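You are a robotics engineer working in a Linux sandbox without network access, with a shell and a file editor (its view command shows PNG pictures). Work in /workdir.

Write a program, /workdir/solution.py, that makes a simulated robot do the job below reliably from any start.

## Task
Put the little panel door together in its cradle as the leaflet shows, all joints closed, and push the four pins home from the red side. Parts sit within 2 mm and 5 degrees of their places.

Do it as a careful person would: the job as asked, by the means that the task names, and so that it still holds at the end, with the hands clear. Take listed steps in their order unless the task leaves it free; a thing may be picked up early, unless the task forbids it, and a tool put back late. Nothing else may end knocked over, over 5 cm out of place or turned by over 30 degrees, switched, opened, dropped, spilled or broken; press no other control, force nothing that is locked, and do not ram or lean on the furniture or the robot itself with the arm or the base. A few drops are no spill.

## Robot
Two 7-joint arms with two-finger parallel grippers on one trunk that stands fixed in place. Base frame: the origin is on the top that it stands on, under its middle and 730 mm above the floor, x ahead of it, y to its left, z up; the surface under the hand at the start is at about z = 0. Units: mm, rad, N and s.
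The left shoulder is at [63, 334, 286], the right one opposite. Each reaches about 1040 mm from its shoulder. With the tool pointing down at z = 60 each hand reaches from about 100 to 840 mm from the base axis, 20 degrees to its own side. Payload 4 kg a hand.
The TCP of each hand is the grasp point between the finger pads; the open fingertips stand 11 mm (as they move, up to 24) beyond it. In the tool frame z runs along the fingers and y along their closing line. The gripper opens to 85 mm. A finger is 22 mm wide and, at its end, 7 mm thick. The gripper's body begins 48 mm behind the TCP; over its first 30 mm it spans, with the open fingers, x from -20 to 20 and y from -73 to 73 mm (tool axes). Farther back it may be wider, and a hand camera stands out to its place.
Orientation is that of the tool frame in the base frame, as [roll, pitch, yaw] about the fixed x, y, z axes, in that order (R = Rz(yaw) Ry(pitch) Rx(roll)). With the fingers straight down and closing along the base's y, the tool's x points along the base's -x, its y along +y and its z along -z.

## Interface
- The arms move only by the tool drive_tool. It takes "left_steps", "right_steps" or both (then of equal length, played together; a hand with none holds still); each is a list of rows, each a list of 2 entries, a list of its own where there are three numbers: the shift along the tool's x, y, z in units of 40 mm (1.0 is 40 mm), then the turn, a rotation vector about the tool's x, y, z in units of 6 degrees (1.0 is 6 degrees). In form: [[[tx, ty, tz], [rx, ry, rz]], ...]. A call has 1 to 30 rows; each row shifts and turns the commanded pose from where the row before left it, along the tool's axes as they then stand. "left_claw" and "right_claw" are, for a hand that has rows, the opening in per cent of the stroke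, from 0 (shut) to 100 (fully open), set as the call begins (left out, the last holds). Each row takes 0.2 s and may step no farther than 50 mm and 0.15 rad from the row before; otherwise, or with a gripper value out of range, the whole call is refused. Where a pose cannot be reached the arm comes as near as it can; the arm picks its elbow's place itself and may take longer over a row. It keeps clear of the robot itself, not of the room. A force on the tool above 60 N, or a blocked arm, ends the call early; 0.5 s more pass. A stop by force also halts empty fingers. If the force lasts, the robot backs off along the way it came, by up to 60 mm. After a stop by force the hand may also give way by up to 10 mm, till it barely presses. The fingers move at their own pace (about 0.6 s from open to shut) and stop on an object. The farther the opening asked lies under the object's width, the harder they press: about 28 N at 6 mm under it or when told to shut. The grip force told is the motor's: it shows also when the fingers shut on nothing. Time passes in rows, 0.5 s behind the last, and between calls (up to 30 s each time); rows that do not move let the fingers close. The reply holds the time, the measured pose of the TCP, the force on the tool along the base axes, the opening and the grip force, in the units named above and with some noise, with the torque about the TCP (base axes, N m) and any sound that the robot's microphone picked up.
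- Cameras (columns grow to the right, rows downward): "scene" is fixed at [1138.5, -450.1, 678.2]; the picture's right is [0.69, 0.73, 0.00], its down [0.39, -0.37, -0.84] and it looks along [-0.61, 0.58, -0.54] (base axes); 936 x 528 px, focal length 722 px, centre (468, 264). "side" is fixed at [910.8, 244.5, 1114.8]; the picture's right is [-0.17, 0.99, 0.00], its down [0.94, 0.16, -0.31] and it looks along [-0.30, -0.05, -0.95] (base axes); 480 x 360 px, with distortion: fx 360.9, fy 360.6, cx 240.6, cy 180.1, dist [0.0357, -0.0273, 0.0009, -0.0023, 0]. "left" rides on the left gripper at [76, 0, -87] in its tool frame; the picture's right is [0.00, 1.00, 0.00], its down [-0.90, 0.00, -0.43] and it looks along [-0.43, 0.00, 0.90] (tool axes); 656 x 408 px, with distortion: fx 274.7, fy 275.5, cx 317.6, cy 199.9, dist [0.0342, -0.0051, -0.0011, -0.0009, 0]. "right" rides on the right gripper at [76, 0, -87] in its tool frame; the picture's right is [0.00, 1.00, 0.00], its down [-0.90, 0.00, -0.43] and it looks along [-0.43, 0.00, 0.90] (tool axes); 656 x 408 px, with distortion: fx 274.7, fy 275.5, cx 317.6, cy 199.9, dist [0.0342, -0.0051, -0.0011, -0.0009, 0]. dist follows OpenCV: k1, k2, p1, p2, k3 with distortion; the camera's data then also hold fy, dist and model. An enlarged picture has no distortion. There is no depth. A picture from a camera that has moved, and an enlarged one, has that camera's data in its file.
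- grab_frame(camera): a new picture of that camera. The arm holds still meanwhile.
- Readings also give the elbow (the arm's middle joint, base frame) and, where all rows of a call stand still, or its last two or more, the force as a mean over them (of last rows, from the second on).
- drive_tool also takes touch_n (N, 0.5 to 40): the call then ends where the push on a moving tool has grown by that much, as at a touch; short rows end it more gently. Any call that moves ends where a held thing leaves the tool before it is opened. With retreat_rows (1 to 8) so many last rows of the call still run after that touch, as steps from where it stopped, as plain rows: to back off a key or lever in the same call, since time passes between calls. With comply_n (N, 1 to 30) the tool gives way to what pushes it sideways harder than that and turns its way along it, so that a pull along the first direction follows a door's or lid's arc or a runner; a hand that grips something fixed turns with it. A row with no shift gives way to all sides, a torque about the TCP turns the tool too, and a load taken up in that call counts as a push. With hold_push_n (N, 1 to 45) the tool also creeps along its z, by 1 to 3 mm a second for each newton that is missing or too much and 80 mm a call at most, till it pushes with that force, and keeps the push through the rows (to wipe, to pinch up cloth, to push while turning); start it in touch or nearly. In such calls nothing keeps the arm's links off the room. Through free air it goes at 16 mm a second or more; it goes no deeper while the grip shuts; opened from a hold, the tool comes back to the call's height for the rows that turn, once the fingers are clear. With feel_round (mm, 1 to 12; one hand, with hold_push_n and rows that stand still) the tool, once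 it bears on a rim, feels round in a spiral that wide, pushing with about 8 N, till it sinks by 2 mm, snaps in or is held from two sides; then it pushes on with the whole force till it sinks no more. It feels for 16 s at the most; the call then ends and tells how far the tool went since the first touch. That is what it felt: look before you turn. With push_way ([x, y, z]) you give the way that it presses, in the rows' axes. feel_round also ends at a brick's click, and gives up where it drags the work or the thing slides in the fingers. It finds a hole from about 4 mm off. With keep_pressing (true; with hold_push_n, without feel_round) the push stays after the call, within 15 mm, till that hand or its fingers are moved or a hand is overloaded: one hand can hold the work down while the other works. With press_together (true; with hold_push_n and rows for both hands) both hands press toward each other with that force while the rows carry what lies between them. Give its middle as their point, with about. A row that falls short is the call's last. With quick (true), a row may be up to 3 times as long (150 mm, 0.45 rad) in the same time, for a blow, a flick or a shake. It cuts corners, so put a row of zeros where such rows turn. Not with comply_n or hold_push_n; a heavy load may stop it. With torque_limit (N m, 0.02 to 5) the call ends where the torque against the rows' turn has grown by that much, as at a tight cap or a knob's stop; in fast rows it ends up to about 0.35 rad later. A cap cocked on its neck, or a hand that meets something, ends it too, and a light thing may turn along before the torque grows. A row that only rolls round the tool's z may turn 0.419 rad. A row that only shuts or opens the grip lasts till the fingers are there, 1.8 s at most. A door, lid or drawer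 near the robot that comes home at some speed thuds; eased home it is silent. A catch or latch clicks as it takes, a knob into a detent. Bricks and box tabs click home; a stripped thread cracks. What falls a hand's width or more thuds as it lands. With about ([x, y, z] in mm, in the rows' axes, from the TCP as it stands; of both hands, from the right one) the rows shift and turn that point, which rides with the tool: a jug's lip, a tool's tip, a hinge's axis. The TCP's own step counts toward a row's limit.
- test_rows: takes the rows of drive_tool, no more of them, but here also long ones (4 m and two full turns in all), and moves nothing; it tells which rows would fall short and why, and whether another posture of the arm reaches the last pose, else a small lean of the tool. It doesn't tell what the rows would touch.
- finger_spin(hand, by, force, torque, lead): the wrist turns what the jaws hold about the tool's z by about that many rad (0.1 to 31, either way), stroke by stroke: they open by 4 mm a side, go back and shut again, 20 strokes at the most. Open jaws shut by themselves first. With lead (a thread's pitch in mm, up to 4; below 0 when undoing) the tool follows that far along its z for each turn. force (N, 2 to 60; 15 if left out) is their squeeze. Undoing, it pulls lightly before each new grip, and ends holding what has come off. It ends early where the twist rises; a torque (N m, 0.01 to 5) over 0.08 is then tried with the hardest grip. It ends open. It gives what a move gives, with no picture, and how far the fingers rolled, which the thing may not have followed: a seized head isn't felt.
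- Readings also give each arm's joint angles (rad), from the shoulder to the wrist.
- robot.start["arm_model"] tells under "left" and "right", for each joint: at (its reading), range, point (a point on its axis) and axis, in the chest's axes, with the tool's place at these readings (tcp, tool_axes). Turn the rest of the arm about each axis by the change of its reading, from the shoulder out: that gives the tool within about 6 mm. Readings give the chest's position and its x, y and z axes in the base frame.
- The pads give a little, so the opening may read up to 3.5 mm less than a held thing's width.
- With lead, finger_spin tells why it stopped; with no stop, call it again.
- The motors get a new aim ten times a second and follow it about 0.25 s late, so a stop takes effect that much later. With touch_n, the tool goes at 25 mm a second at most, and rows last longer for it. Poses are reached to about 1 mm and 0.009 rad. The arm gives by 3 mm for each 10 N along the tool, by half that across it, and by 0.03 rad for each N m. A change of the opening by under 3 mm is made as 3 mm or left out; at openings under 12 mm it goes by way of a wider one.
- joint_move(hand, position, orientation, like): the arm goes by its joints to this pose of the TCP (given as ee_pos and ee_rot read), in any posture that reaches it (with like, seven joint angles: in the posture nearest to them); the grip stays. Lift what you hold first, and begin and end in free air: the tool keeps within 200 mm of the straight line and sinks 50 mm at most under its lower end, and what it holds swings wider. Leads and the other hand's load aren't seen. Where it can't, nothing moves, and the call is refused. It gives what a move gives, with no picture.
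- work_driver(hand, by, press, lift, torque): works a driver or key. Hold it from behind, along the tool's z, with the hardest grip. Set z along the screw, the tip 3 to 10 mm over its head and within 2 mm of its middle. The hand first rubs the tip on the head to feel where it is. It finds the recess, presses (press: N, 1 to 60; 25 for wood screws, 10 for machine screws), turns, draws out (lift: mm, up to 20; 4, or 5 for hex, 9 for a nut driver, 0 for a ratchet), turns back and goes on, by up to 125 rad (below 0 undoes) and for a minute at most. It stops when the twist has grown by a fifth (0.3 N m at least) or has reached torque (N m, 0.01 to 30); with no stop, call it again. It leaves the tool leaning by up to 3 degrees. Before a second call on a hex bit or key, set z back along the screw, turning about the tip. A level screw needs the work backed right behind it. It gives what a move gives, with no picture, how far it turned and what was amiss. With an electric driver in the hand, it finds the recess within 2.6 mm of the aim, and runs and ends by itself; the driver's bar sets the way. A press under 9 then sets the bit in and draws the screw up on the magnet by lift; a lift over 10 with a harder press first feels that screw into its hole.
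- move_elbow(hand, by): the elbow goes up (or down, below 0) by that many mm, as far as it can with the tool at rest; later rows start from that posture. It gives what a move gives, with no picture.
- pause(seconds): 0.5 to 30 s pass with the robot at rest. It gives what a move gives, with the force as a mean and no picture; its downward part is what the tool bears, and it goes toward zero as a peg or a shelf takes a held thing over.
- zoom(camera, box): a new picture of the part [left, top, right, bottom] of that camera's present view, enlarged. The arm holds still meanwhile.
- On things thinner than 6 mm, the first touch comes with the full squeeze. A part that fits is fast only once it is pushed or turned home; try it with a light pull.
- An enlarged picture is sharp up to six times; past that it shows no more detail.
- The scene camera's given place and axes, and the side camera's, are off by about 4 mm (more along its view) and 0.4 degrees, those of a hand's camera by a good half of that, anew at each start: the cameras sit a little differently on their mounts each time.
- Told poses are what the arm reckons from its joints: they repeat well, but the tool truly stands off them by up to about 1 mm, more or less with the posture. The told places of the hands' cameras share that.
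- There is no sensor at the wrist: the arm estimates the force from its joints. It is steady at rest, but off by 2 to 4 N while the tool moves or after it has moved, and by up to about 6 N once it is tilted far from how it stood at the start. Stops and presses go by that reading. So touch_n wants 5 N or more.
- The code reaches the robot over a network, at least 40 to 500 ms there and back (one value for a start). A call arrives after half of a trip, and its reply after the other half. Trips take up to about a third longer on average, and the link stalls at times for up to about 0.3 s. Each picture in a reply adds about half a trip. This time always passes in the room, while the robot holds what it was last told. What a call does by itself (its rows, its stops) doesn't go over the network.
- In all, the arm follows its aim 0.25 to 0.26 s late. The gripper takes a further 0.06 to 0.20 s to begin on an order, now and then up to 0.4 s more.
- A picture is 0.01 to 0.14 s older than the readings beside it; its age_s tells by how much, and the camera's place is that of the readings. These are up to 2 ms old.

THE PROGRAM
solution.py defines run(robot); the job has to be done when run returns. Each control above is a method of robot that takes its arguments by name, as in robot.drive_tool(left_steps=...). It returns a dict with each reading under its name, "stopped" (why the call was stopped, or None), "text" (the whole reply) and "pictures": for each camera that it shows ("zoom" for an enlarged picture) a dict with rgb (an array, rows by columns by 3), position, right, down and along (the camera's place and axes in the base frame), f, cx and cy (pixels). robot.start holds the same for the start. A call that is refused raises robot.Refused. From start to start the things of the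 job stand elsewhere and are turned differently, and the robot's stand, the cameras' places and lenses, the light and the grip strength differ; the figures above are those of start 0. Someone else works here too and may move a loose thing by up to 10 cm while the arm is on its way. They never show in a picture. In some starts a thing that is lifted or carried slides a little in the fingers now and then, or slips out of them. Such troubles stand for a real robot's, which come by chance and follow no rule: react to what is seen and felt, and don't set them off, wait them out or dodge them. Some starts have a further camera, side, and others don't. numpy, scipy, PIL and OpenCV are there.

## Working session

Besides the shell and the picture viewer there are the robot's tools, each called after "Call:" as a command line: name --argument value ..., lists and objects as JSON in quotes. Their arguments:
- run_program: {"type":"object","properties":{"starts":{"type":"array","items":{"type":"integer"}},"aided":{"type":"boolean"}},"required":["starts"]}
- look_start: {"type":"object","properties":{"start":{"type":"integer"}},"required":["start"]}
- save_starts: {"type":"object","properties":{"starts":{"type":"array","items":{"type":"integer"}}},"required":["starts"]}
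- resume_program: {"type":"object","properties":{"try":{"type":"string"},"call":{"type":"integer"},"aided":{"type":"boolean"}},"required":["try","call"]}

Start 0 reads:
time: 0.0
left_ee_pos: [424.4, 410.2, 326.0]
left_ee_rot: [-3.14, 0.004, -3.141]
left_ft_force: [0.0, 0.0, 0.0]
left_ft_torque: [0.0, 0.0, 0.0]
left_opening: 85.1
left_finger_force: 0.0
left_joint angles: [0.625, 0.22, 1.056, 1.653, -0.197, 1.382, -2.683]
left_elbow: [143.8, 279.9, 695.0]
right_ee_pos: [499.0, -335.0, 244.3]
right_ee_rot: [3.141, 0.0, 3.141]
right_ft_force: [0.0, 0.0, 0.0]
right_ft_torque: [0.0, 0.0, 0.0]
right_opening: 85.1
right_finger_force: 0.0
right_joint angles: [0.651, 0.49, 1.007, 1.639, -0.433, 1.253, -2.7]
right_elbow: [227.0, -214.1, 654.1]
chest position: [0.1, -0.1, 285.9]
chest axes: [[1.0, 0.0, 0.0], [0.0, 1.0, 0.0], [0.0, 0.0, 1.0]]
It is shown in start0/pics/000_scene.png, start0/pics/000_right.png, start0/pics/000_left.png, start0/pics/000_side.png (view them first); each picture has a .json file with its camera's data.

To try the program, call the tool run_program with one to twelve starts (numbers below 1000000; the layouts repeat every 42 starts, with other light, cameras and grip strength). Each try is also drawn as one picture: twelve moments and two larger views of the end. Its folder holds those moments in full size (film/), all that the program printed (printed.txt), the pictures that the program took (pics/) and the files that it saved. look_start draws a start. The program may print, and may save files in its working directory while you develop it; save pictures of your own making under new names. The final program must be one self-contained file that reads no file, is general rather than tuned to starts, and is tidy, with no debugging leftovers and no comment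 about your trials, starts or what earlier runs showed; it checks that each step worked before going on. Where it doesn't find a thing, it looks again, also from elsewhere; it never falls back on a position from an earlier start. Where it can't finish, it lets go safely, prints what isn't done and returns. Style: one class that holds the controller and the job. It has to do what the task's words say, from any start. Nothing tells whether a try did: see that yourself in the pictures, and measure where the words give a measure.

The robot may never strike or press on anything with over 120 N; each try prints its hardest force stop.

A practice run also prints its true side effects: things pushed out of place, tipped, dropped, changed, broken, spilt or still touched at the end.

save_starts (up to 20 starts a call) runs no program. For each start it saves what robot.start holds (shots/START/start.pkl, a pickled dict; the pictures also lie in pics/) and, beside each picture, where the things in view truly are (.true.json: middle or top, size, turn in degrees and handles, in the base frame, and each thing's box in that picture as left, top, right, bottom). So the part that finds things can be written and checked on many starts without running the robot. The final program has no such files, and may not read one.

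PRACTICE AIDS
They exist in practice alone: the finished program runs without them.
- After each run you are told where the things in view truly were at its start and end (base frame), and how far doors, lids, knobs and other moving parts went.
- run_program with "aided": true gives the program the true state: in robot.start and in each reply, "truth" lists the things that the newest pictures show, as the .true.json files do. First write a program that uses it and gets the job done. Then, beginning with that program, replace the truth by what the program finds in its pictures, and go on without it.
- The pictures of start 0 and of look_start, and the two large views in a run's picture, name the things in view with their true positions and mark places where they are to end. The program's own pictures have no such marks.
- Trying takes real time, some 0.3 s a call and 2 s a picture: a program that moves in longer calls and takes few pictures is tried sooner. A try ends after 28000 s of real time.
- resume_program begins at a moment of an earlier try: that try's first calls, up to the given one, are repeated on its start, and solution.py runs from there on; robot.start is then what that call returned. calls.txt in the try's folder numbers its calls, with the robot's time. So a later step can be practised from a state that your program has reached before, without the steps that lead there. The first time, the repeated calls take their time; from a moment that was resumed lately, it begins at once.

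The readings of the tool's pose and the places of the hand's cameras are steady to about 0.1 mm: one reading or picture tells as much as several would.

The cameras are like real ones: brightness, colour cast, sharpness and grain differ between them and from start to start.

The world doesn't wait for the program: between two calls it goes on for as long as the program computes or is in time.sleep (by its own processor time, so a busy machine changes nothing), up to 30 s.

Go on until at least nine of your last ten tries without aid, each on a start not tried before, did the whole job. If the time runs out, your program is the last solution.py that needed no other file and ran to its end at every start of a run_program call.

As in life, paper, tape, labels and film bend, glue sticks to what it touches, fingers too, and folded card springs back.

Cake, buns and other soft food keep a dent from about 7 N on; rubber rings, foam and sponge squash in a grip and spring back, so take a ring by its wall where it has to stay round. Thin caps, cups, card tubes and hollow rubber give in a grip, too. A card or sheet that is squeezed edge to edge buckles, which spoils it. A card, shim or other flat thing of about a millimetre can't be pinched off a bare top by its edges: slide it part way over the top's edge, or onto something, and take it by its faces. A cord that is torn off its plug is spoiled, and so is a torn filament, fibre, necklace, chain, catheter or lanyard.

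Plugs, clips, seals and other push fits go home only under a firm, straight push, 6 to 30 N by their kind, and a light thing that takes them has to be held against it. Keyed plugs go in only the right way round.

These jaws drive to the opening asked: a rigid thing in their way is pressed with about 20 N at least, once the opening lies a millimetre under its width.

```bash
cd /workdir; ls -laR . | head -50; cat start0/pics/*.json; nproc; free -g; python3 -V; pip list 2>/dev/null
```

```text
.:
total 16
drwxr-xr-x  4 agent agent 4096 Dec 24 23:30 .
drwxr-xr-x 22 root  root  4096 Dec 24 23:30 ..
drwxr-xr-x  2 agent agent 4096 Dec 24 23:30 pics
drwxr-xr-x  3 agent agent 4096 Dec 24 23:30 start0

./pics:
total 8
drwxr-xr-x 2 agent agent 4096 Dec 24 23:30 .
drwxr-xr-x 4 agent agent 4096 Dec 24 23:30 ..

./start0:
total 12
drwxr-xr-x 3 agent agent 4096 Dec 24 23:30 .
drwxr-xr-x 4 agent agent 4096 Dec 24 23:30 ..
drwxr-xr-x 2 agent agent 4096 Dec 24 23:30 pics

./start0/pics:
total 1824
drwxr-xr-x 2 agent agent   4096 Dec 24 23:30 .
drwxr-xr-x 3 agent agent   4096 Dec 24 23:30 ..
-rw-r--r-- 1 agent agent    271 Jan  1  1970 000_left.json
-rw-r--r-- 1 agent agent 389010 Jan  1  1970 000_left.png
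-rw-r--r-- 1 agent agent    273 Jan  1  1970 000_right.json
-rw-r--r-- 1 agent agent 407482 Jan  1  1970 000_right.png
-rw-r--r-- 1 agent agent    196 Jan  1  1970 000_scene.json
-rw-r--r-- 1 agent agent 772013 Jan  1  1970 000_scene.png
-rw-r--r-- 1 agent agent    275 Jan  1  1970 000_side.json
-rw-r--r-- 1 agent agent 267298 Jan  1  1970 000_side.png
{"position": [349.2, 410.0, 413.3], "right": [0.0016, 1.0, -0.0], "down": [0.9013, -0.0013, 0.4331], "along": [0.4331, -0.0007, -0.9013], "f": 274.7, "cx": 317.6, "cy": 199.9, "fy": 275.5, "dist": [0.0342, -0.0051, -0.0011, -0.0009, 0], "model": "radial", "age_s": 0.104}{"position": [423.8, -335.1, 331.1], "right": [0.0004, 1.0, 0.0019], "down": [0.9022, -0.0012, 0.4313], "along": [0.4313, 0.0016, -0.9022], "f": 274.7, "cx": 317.6, "cy": 199.9, "fy": 275.5, "dist": [0.0342, -0.0051, -0.0011, -0.0009, 0], "model": "radial", "age_s": 0.099}{"position": [1138.5, -450.1, 678.2], "right": [0.6878, 0.7259, 0.0], "down": [0.3889, -0.3685, -0.8443], "along": [-0.6129, 0.5807, -0.5358], "f": 722.3, "cx": 468.0, "cy": 264.0, "age_s": 0.111}{"position": [910.8, 244.5, 1114.8], "right": [-0.1653, 0.9862, 0.0], "down": [0.9392, 0.1574, -0.3051], "along": [-0.3009, -0.0504, -0.9523], "f": 360.9, "cx": 240.6, "cy": 180.1, "fy": 360.6, "dist": [0.0357, -0.0273, 0.0009, -0.0023, 0], "model": "radial", "age_s": 0.093}2
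               total        used        free      shared  buff/cache   available
Mem:               3           0           3           0           0           3
Swap:              0           0           0
Python 3.13.15
```

View /workdir/start0/pics/000_scene.png

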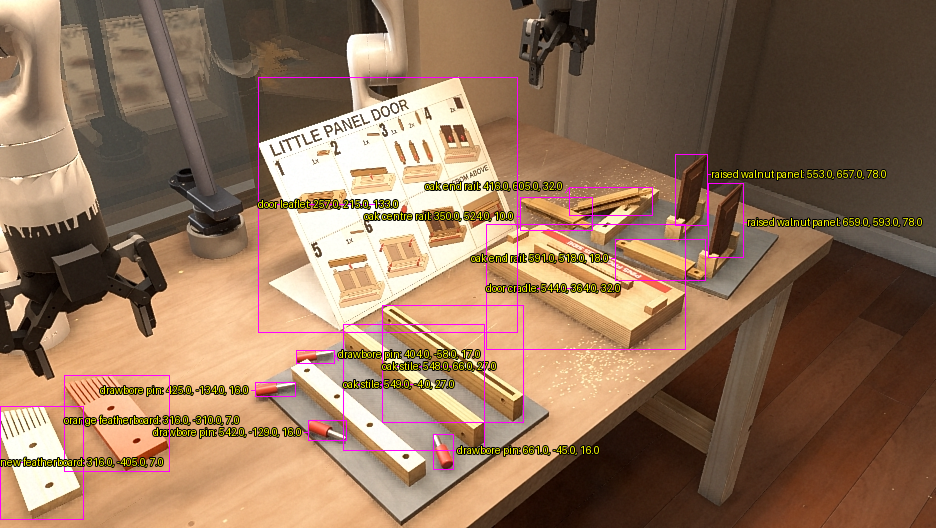

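View /workdir/start0/pics/000_right.png

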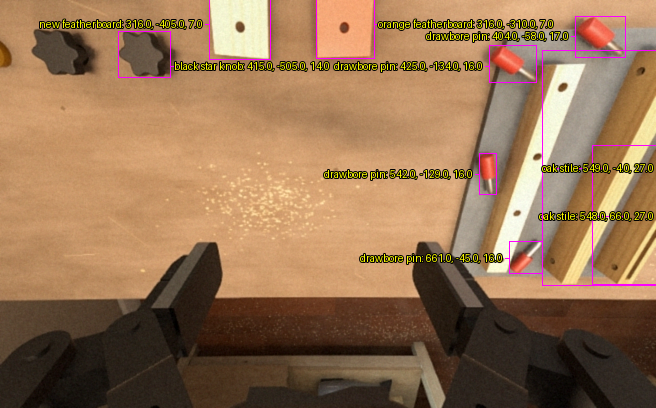

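View /workdir/start0/pics/000_left.png

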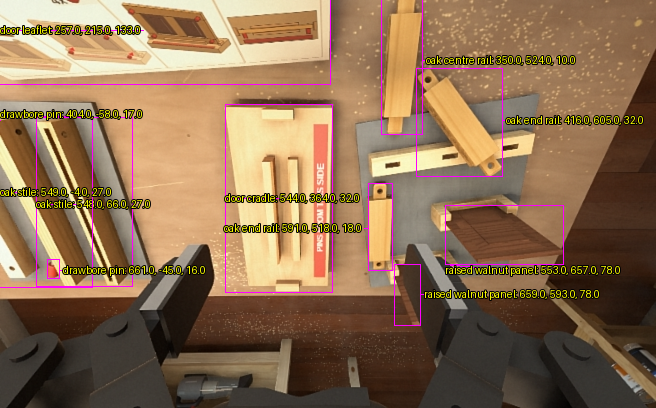

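View /workdir/start0/pics/000_side.png

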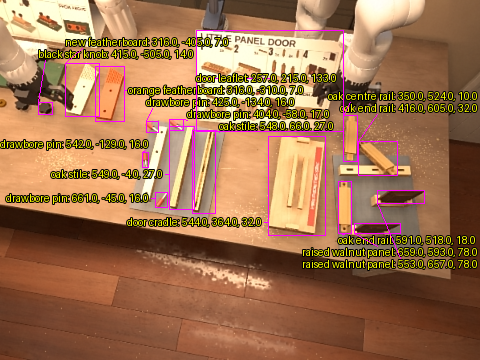

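Call:
save_starts --starts '[0,1,2,3,4,5,6,7,8,9,10,11,12,13,14,15,16,17,18,19]'

```text
shots/0: start.pkl, pics/000_scene.true.json, pics/000_right.true.json, pics/000_left.true.json, pics/000_side.true.json
shots/1: start.pkl, pics/000_scene.true.json, pics/000_right.true.json, pics/000_left.true.json, pics/000_side.true.json
shots/2: start.pkl, pics/000_scene.true.json, pics/000_right.true.json, pics/000_left.true.json, pics/000_side.true.json
shots/3: start.pkl, pics/000_scene.true.json, pics/000_right.true.json, pics/000_left.true.json, pics/000_side.true.json
shots/4: start.pkl, pics/000_scene.true.json, pics/000_right.true.json, pics/000_left.true.json, pics/000_side.true.json
shots/5: start.pkl, pics/000_scene.true.json, pics/000_right.true.json, pics/000_left.true.json, pics/000_side.true.json
shots/6: start.pkl, pics/000_scene.true.json, pics/000_right.true.json, pics/000_left.true.json, pics/000_side.true.json
shots/7: start.pkl, pics/000_scene.true.json, pics/000_right.true.json, pics/000_left.true.json, pics/000_side.true.json
shots/8: start.pkl, pics/000_scene.true.json, pics/000_right.true.json, pics/000_left.true.json, pics/000_side.true.json
shots/9: start.pkl, pics/000_scene.true.json, pics/000_right.true.json, pics/000_left.true.json, pics/000_side.true.json
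shots/10: start.pkl, pics/000_scene.true.json, pics/000_right.true.json, pics/000_left.true.json, pics/000_side.true.json
shots/11: start.pkl, pics/000_scene.true.json, pics/000_right.true.json, pics/000_left.true.json, pics/000_side.true.json
shots/12: start.pkl, pics/000_scene.true.json, pics/000_right.true.json, pics/000_left.true.json, pics/000_side.true.json
shots/13: start.pkl, pics/000_scene.true.json, pics/000_right.true.json, pics/000_left.true.json, pics/000_side.true.json
shots/14: start.pkl, pics/000_scene.true.json, pics/000_right.true.json, pics/000_left.true.json, pics/000_side.true.json
shots/15: start.pkl, pics/000_scene.true.json, pics/000_right.true.json, pics/000_left.true.json, pics/000_side.true.json
shots/16: start.pkl, pics/000_scene.true.json, pics/000_right.true.json, pics/000_left.true.json, pics/000_side.true.json
shots/17: start.pkl, pics/000_scene.true.json, pics/000_right.true.json, pics/000_left.true.json, pics/000_side.true.json
shots/18: start.pkl, pics/000_scene.true.json, pics/000_right.true.json, pics/000_left.true.json, pics/000_side.true.json
shots/19: start.pkl, pics/000_scene.true.json, pics/000_right.true.json, pics/000_left.true.json, pics/000_side.true.json
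```

```bash
cd /workdir; cat > solution.py <<'EOF'
import numpy as np, pickle
from PIL import Image
def run(robot):
    s=robot.start
    print({k:(v if k!='pictures' else list(v)) for k,v in s.items()})
    for i,b in enumerate([[255,70,520,335],[260,110,390,230],[370,80,500,200],[290,200,420,330],[400,160,530,280],[480,210,700,350],[500,150,780,300],[250,290,560,528]]):
        r=robot.zoom(camera='scene',box=b)
        print(r['text'])
        print({k:(v if k!='rgb' else v.shape) for k,v in r['pictures']['zoom'].items()})
    r=robot.zoom(camera='left',box=[200,80,360,310])
    r=robot.zoom(camera='left',box=[340,0,580,200])
    r=robot.zoom(camera='left',box=[0,0,340,100])
EOF
```

```text
(no output)
```

Call:
run_program --starts '[0]' --aided true

```text
start 0: the program ran to its end; ended at 4 s after 11 calls; force stops 0; side effects: none; picture: runs/002_start0/film.png
truly, at the start (base frame, mm): door cradle middle [544.0, 364.0, 32.0], turned 180.0 degrees; oak stile middle [548.0, 66.0, 27.0], turned -180.0 degrees; oak stile middle [549.0, -4.0, 27.0], turned -180.0 degrees; drawbore pin middle [404.0, -58.0, 17.0], turned -30.0 degrees; drawbore pin middle [542.0, -129.0, 16.0], turned -69.0 degrees; drawbore pin middle [661.0, -45.0, 16.0], turned 66.0 degrees; drawbore pin middle [425.0, -134.0, 16.0], turned -28.0 degrees; oak end rail middle [416.0, 605.0, 32.0], turned -55.0 degrees; oak centre rail middle [350.0, 524.0, 10.0], turned -89.0 degrees; oak end rail middle [591.0, 518.0, 18.0], turned 95.0 degrees; raised walnut panel middle [659.0, 593.0, 78.0], turned 99.0 degrees; raised walnut panel middle [553.0, 657.0, 78.0], turned 99.0 degrees; orange featherboard middle [316.0, -310.0, 7.0], turned -179.0 degrees; black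 star knob middle [415.0, -505.0, 14.0], turned -90.0 degrees; new featherboard middle [316.0, -405.0, 7.0], turned 176.0 degrees; door leaflet middle [257.0, 215.0, 133.0], turned 94.0 degrees
truly, at the end (base frame, mm): door cradle middle [544.0, 364.0, 32.0], turned 180.0 degrees; oak stile middle [548.0, 66.0, 27.0], turned -180.0 degrees; oak stile middle [549.0, -4.0, 27.0], turned -180.0 degrees; drawbore pin middle [404.0, -58.0, 17.0], turned -30.0 degrees; drawbore pin middle [542.0, -129.0, 16.0], turned -69.0 degrees; drawbore pin middle [661.0, -45.0, 16.0], turned 66.0 degrees; drawbore pin middle [425.0, -134.0, 16.0], turned -28.0 degrees; oak end rail middle [416.0, 605.0, 32.0], turned -55.0 degrees; oak centre rail middle [350.0, 524.0, 10.0], turned -89.0 degrees; oak end rail middle [591.0, 518.0, 18.0], turned 95.0 degrees; raised walnut panel middle [659.0, 593.0, 78.0], turned 99.0 degrees; raised walnut panel middle [553.0, 657.0, 78.0], turned 99.0 degrees; orange featherboard middle [316.0, -310.0, 7.0], turned -179.0 degrees; black star knob middle [415.0, -505.0, 14.0], turned -90.0 degrees; new featherboard middle [316.0, -405.0, 7.0], turned 176.0 degrees; door leaflet middle [257.0, 215.0, 133.0], turned 94.0 degrees
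 -41.3], 'tool_axes': [[-1.0, -0.0006, -0.0009], [-0.0006, 1.0, -0.0002], [0.0009, -0.0002, -1.0]]}}}
1.99 times; it has an f, cx and cy of its own
{'position': array([1138.5, -450.1,  678.2]), 'right': array([0.6878, 0.7259, 0.    ]), 'down': array([ 0.3889, -0.3685, -0.8443]), 'along': array([-0.6129,  0.5807, -0.5358]), 'f': 1439.2, 'cx': 628.4, 'cy': 386.5, 'age_s': 0.114, 'rgb': (528, 936, 3)}
4.40 times; it has an f, cx and cy of its own
{'position': array([1138.5, -450.1,  678.2]), 'right': array([0.6878, 0.7259, 0.    ]), 'down': array([ 0.3889, -0.3685, -0.8443]), 'along': array([-0.6129,  0.5807, -0.5358]), 'f': 3178.3, 'cx': 1097.2, 'cy': 677.6, 'age_s': 0.102, 'rgb': (528, 936, 3)}
4.40 times; it has an f, cx and cy of its own
{'position': array([1138.5, -450.1,  678.2]), 'right': array([0.6878, 0.7259, 0.    ]), 'down': array([ 0.3889, -0.3685, -0.8443]), 'along': array([-0.6129,  0.5807, -0.5358]), 'f': 3178.3, 'cx': 613.2, 'cy': 809.6, 'age_s': 0.1, 'rgb': (528, 936, 3)}
4.06 times; it has an f, cx and cy of its own
{'position': array([1138.5, -450.1,  678.2]), 'right': array([0.6878, 0.7259, 0.    ]), 'down': array([ 0.3889, -0.3685, -0.8443]), 'along': array([-0.6129,  0.5807, -0.5358]), 'f': 2933.8, 'cx': 927.0, 'cy': 259.9, 'age_s': 0.098, 'rgb': (528, 936, 3)}
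4.40 times; it has an f, cx and cy of its own
{'position': array([1138.5, -450.1,  678.2]), 'right': array([0.6878, 0.7259, 0.    ]), 'down': array([ 0.3889, -0.3685, -0.8443]), 'along': array([-0.6129,  0.5807, -0.5358]), 'f': 3178.3, 'cx': 481.2, 'cy': 457.6, 'age_s': 0.096, 'rgb': (528, 936, 3)}
3.77 times; it has an f, cx and cy of its own
{'position': array([1138.5, -450.1,  678.2]), 'right': array([0.6878, 0.7259, 0.    ]), 'down': array([ 0.3889, -0.3685, -0.8443]), 'along': array([-0.6129,  0.5807, -0.5358]), 'f': 2724.2, 'cx': 7.9, 'cy': 203.7, 'age_s': 0.095, 'rgb': (528, 936, 3)}
3.34 times; it has an f, cx and cy of its own
{'position': array([1138.5, -450.1,  678.2]), 'right': array([0.6878, 0.7259, 0.    ]), 'down': array([ 0.3889, -0.3685, -0.8443]), 'along': array([-0.6129,  0.5807, -0.5358]), 'f': 2414.7, 'cx': -107.0, 'cy': 394.4, 'age_s': 0.083, 'rgb': (528, 936, 3)}
2.22 times; it has an f, cx and cy of its own
{'position': array([1138.5, -450.1,  678.2]), 'right': array([0.6878, 0.7259, 0.    ]), 'down': array([ 0.3889, -0.3685, -0.8443]), 'along': array([-0.6129,  0.5807, -0.5358]), 'f': 1602.5, 'cx': 607.8, 'cy': -57.7, 'age_s': 0.105, 'rgb': (528, 936, 3)}
```

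View /workdir/runs/002_start0/pics/001_zoom.png

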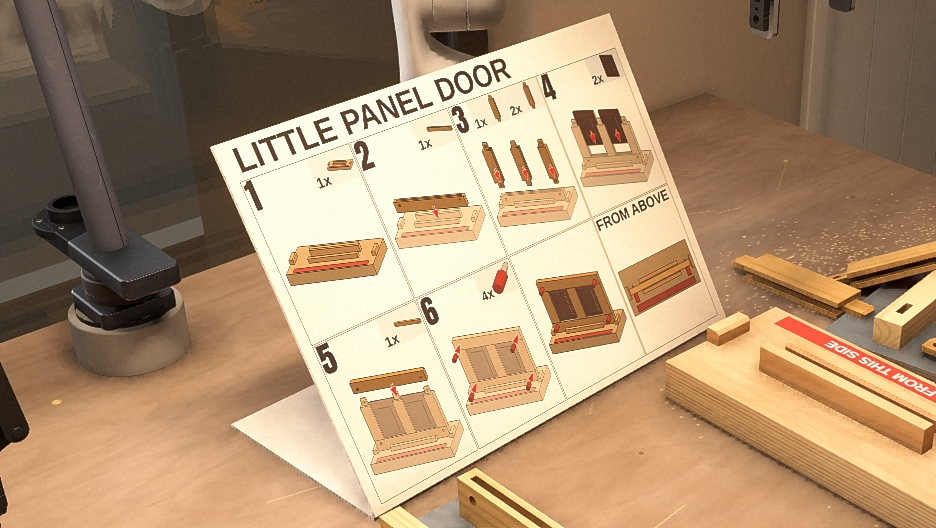

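View /workdir/runs/002_start0/pics/003_zoom.png

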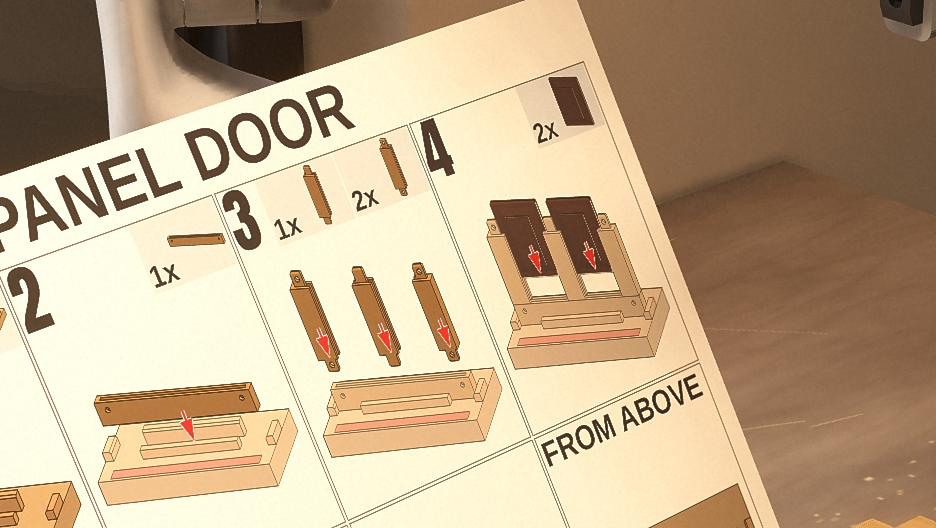

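View /workdir/runs/002_start0/pics/006_zoom.png

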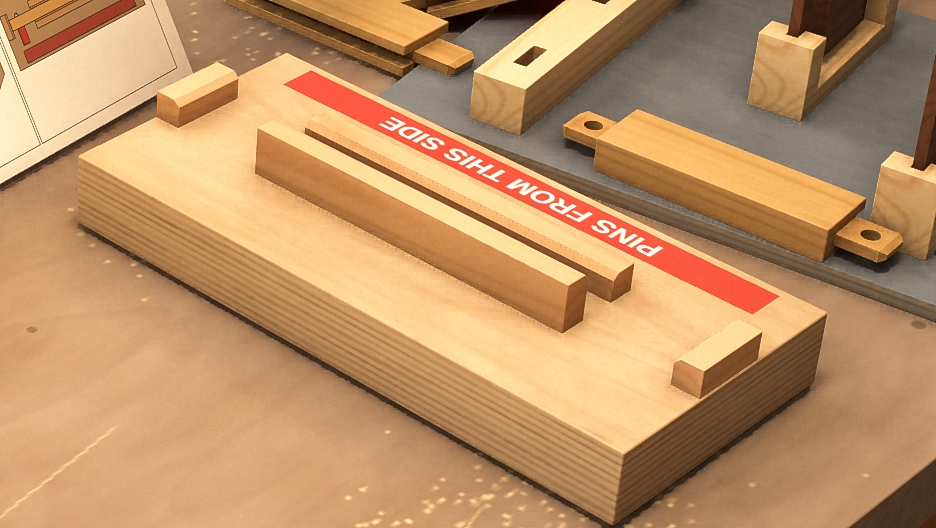

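View /workdir/runs/002_start0/pics/007_zoom.png

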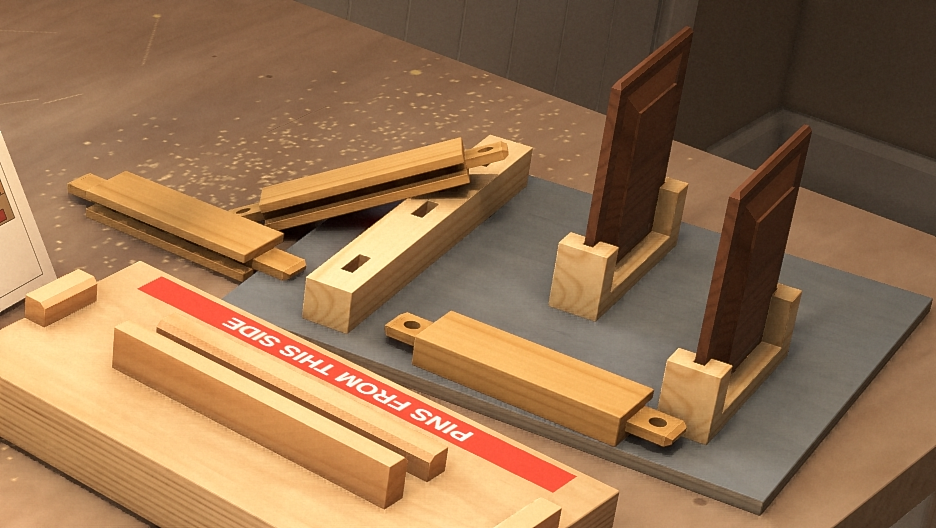

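View /workdir/runs/002_start0/pics/008_zoom.png

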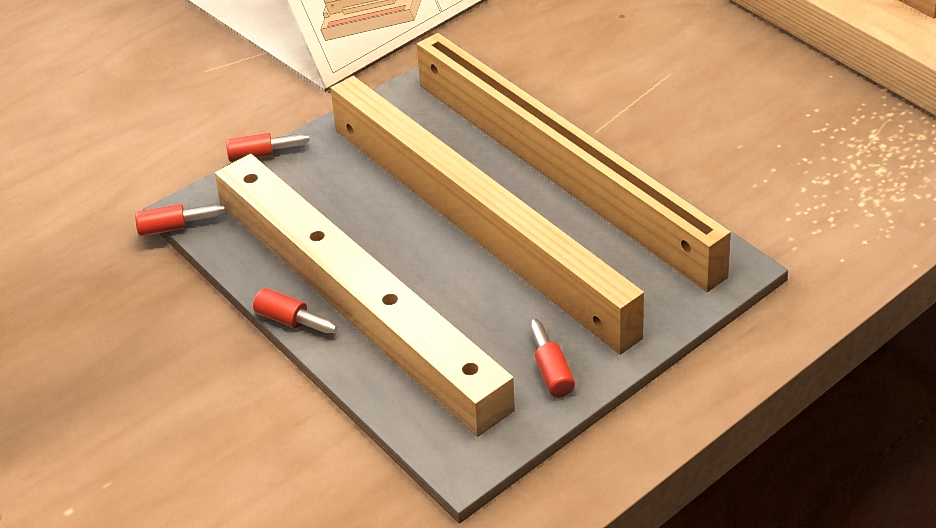

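Call:
save_starts --starts '[20,21,22,23,24,25,26,27]'

```text
shots/20: start.pkl, pics/000_scene.true.json, pics/000_right.true.json, pics/000_left.true.json, pics/000_side.true.json
shots/21: start.pkl, pics/000_scene.true.json, pics/000_right.true.json, pics/000_left.true.json, pics/000_side.true.json
shots/22: start.pkl, pics/000_scene.true.json, pics/000_right.true.json, pics/000_left.true.json, pics/000_side.true.json
shots/23: start.pkl, pics/000_scene.true.json, pics/000_right.true.json, pics/000_left.true.json, pics/000_side.true.json
shots/24: start.pkl, pics/000_scene.true.json, pics/000_right.true.json, pics/000_left.true.json, pics/000_side.true.json
shots/25: start.pkl, pics/000_scene.true.json, pics/000_right.true.json, pics/000_left.true.json, pics/000_side.true.json
shots/26: start.pkl, pics/000_scene.true.json, pics/000_right.true.json, pics/000_left.true.json, pics/000_side.true.json
shots/27: start.pkl, pics/000_scene.true.json, pics/000_right.true.json, pics/000_left.true.json, pics/000_side.true.json
```

```bash
cd /workdir; cat > lst.py <<'EOF'
import json,glob,sys,pickle
for s in map(int,sys.argv[1:]):
    th={}
    for f in sorted(glob.glob(f'shots/{s}/pics/*.true.json')):
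        for t in json.load(open(f))['things']:
            th[(t['name'],tuple(t['centre']))]=t
    st=pickle.load(open(f'shots/{s}/start.pkl','rb'))
    print('==',s,list(st['pictures']),st['left_ee_pos'],st['right_ee_pos'],st['chest position'], st['pictures']['scene']['position'])
    for k in sorted(th):
        t=th[k]
        if any(w in t['name'] for w in ['cradle','oak','pin','panel','leaflet']):
            print('  ',t['name'][:14].ljust(14),[int(c) for c in t['centre']],int(t['yaw']),t['tilt'],[int(c) for c in t['size']])
EOF
python3 lst.py 1 2 3 4 5 6
python3 - <<'EOF'
from PIL import Image
import numpy as np
for k,grp in enumerate([range(1,7),range(7,13),range(13,19)]):
    ims=[Image.open(f'/workdir/shots/{s}/pics/000_scene.png').convert('RGB') for s in grp]
    W=Image.new('RGB',(936*2,528*3))
    for i,im in enumerate(ims):
        W.paste(im.resize((936,528)),((i%2)*936,(i//2)*528))
    W.save(f'/workdir/pics/m{k}.png')
    print([im.size for im in ims])
EOF
```

```text
== 1 ['scene', 'right', 'left', 'side'] [413.6, 199.3, 294.5] [365.0, -91.0, 363.9] [-0.1, 0.2, 286.0] [1154.  -676.5 1068.4]
   door cradle    [586, 140, 32] -11 0 [300, 140, 63]
   door leaflet   [262, 191, 133] 89 0 [420, 193, 265]
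   drawbore pin   [408, -220, 16] -151 90 [15, 15, 52]
   drawbore pin   [498, -287, 8] -67 90 [15, 15, 52]
   drawbore pin   [564, -265, 7] -135 90 [15, 15, 52]
   drawbore pin   [723, -122, 26] -171 0 [15, 15, 52]
   oak centre rai [701, 353, 18] 176 90 [36, 18, 166]
   oak end rail   [507, 366, 18] -11 90 [36, 18, 166]
   oak end rail   [663, 505, 21] 115 92 [36, 18, 166]
   oak stile      [559, -104, 27] 175 180 [270, 18, 36]
   oak stile      [603, -55, 27] 176 0 [270, 18, 36]
   rail and panel [566, 454, 25] 83 0 [250, 310, 49]
   raised walnut  [576, 493, 78] 83 0 [95, 14, 133]
   raised walnut  [661, 401, 78] 83 0 [95, 14, 133]
   stile and pin  [558, -119, 18] 85 0 [250, 310, 35]
== 2 ['scene', 'right', 'left', 'side'] [445.5, 114.6, 292.9] [474.0, -266.0, 325.5] [-0.0, -0.0, 285.8] [1218.7   99.3  714. ]
   door cradle    [454, 11, 32] -72 0 [300, 140, 63]
   door leaflet   [236, 230, 133] 43 0 [420, 193, 265]
   drawbore pin   [161, -290, 16] -141 90 [15, 15, 52]
   drawbore pin   [164, -164, 16] 43 90 [15, 15, 52]
   drawbore pin   [192, -221, 16] 40 90 [15, 15, 52]
   drawbore pin   [333, -120, 16] -128 90 [15, 15, 52]
   oak centre rai [767, 304, 18] 28 90 [36, 18, 166]
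   oak end rail   [466, 345, 10] 28 91 [36, 18, 166]
   oak end rail   [623, 191, 18] -94 90 [36, 18, 166]
   oak stile      [259, -197, 27] 131 180 [270, 18, 36]
   oak stile      [312, -151, 27] 131 0 [270, 18, 36]
   rail and panel [659, 236, 25] 49 0 [250, 310, 49]
   raised walnut  [690, 263, 78] 49 0 [95, 14, 133]
   raised walnut  [708, 140, 78] 49 0 [95, 14, 133]
   stile and pin  [247, -206, 18] 41 0 [250, 310, 35]
== 3 ['scene', 'right', 'left', 'side'] [445.5, 312.2, 286.0] [372.0, -55.4, 354.5] [0.1, 0.1, 285.8] [ 875.3 -564.6  690.3]
   door cradle    [510, 180, 32] 90 0 [300, 140, 63]
   door leaflet   [261, 194, 133] 91 0 [420, 193, 265]
   drawbore pin   [466, -260, 17] 93 90 [15, 15, 52]
   drawbore pin   [545, -105, 16] -76 90 [15, 15, 52]
   drawbore pin   [613, -189, 17] 76 90 [15, 15, 52]
   drawbore pin   [652, -178, 16] -9 90 [15, 15, 52]
   oak centre rai [486, 605, 18] 29 83 [36, 18, 166]
   oak end rail   [369, 528, 14] -5 90 [36, 18, 166]
   oak end rail   [402, 383, 18] 167 90 [36, 18, 166]
   oak stile      [536, -76, 27] -178 0 [270, 18, 36]
   oak stile      [539, -146, 27] -178 180 [270, 18, 36]
   rail and panel [547, 479, 25] 91 0 [250, 310, 49]
   raised walnut  [551, 519, 78] 91 0 [95, 14, 133]
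   raised walnut  [648, 441, 78] 91 0 [95, 14, 133]
   stile and pin  [539, -161, 18] 92 0 [250, 310, 35]
== 4 ['scene', 'right', 'left', 'side'] [422.1, 342.7, 272.7] [452.0, -86.5, 309.8] [0.0, 0.0, 285.9] [1364.8 -599.7 1051.5]
   door cradle    [594, 182, 32] -110 0 [300, 140, 63]
   door leaflet   [253, 267, 133] 89 0 [420, 193, 265]
   drawbore pin   [422, 0, 16] -42 90 [15, 15, 52]
   drawbore pin   [591, -11, 16] -79 90 [15, 15, 52]
   drawbore pin   [605, -294, 8] 61 90 [15, 15, 52]
   drawbore pin   [637, -147, 16] -148 90 [15, 15, 52]
   oak centre rai [611, 578, 18] 171 90 [36, 18, 166]
   oak end rail   [405, 598, 18] 165 90 [36, 18, 166]
   oak end rail   [496, 550, 18] 179 90 [36, 18, 166]
   oak stile      [550, -110, 27] 180 180 [270, 18, 36]
   oak stile      [550, -40, 27] 180 0 [270, 18, 36]
   rail and panel [554, 493, 25] 92 0 [250, 310, 49]
   raised walnut  [558, 533, 78] 92 0 [95, 14, 133]
   raised walnut  [655, 455, 78] 92 0 [95, 14, 133]
   stile and pin  [550, -125, 18] 90 0 [250, 310, 35]
== 5 ['scene', 'right', 'left', 'side'] [482.3, 251.1, 311.6] [498.3, -336.1, 244.4] [0.1, -0.2, 285.9] [1141.3 -819.5  913.8]
   door cradle    [460, 130, 32] 90 0 [300, 140, 63]
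   drawbore pin   [384, -203, 16] -7 90 [15, 15, 52]
   drawbore pin   [487, -210, 17] -56 90 [15, 15, 52]
   drawbore pin   [547, -204, 16] 11 90 [15, 15, 52]
   drawbore pin   [662, -118, 26] 70 0 [15, 15, 52]
   oak centre rai [665, 402, 15] 180 90 [36, 18, 166]
   oak end rail   [354, 552, 18] -27 90 [36, 18, 166]
   oak end rail   [449, 651, 9] -29 90 [36, 18, 166]
   oak stile      [469, -76, 27] -12 0 [270, 18, 36]
   oak stile      [500, -160, 27] 180 180 [270, 18, 36]
   rail and panel [500, 435, 25] 90 0 [250, 310, 49]
   raised walnut  [505, 475, 78] 90 0 [95, 14, 133]
   raised walnut  [600, 395, 78] 90 0 [95, 14, 133]
   stile and pin  [500, -175, 18] 90 0 [250, 310, 35]
== 6 ['scene', 'right', 'left', 'side'] [315.6, 731.5, 275.7] [447.4, -106.7, 270.5] [0.0, 0.0, 285.7] [1009.6 -138.  1015.9]
   door cradle    [600, 197, 32] 2 0 [300, 140, 63]
   door leaflet   [253, 213, 133] 91 0 [420, 193, 265]
   drawbore pin   [413, -176, 16] -68 90 [15, 15, 52]
   drawbore pin   [490, -201, 16] -174 90 [15, 15, 52]
   drawbore pin   [571, -132, 16] -103 90 [15, 15, 52]
   drawbore pin   [608, -191, 16] -97 90 [15, 15, 52]
   oak centre rai [556, 660, 91] -80 12 [36, 18, 166]
   oak end rail   [493, 646, 18] -164 90 [36, 18, 166]
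   oak end rail   [596, 520, 18] 179 90 [36, 18, 166]
   oak stile      [557, -73, 27] 174 180 [270, 18, 36]
   oak stile      [564, -3, 27] 174 0 [270, 18, 36]
   rail and panel [539, 605, 25] 100 0 [250, 310, 49]
   raised walnut  [536, 645, 78] 100 1 [95, 14, 133]
   raised walnut  [644, 582, 78] 100 0 [95, 14, 133]
   stile and pin  [555, -87, 18] 84 0 [250, 310, 35]
[(936, 528), (936, 528), (936, 528), (936, 528), (936, 528), (936, 528)]
[(936, 528), (936, 528), (936, 528), (936, 528), (936, 528), (936, 528)]
[(936, 528), (936, 528), (936, 528), (936, 528), (936, 528), (936, 528)]
```

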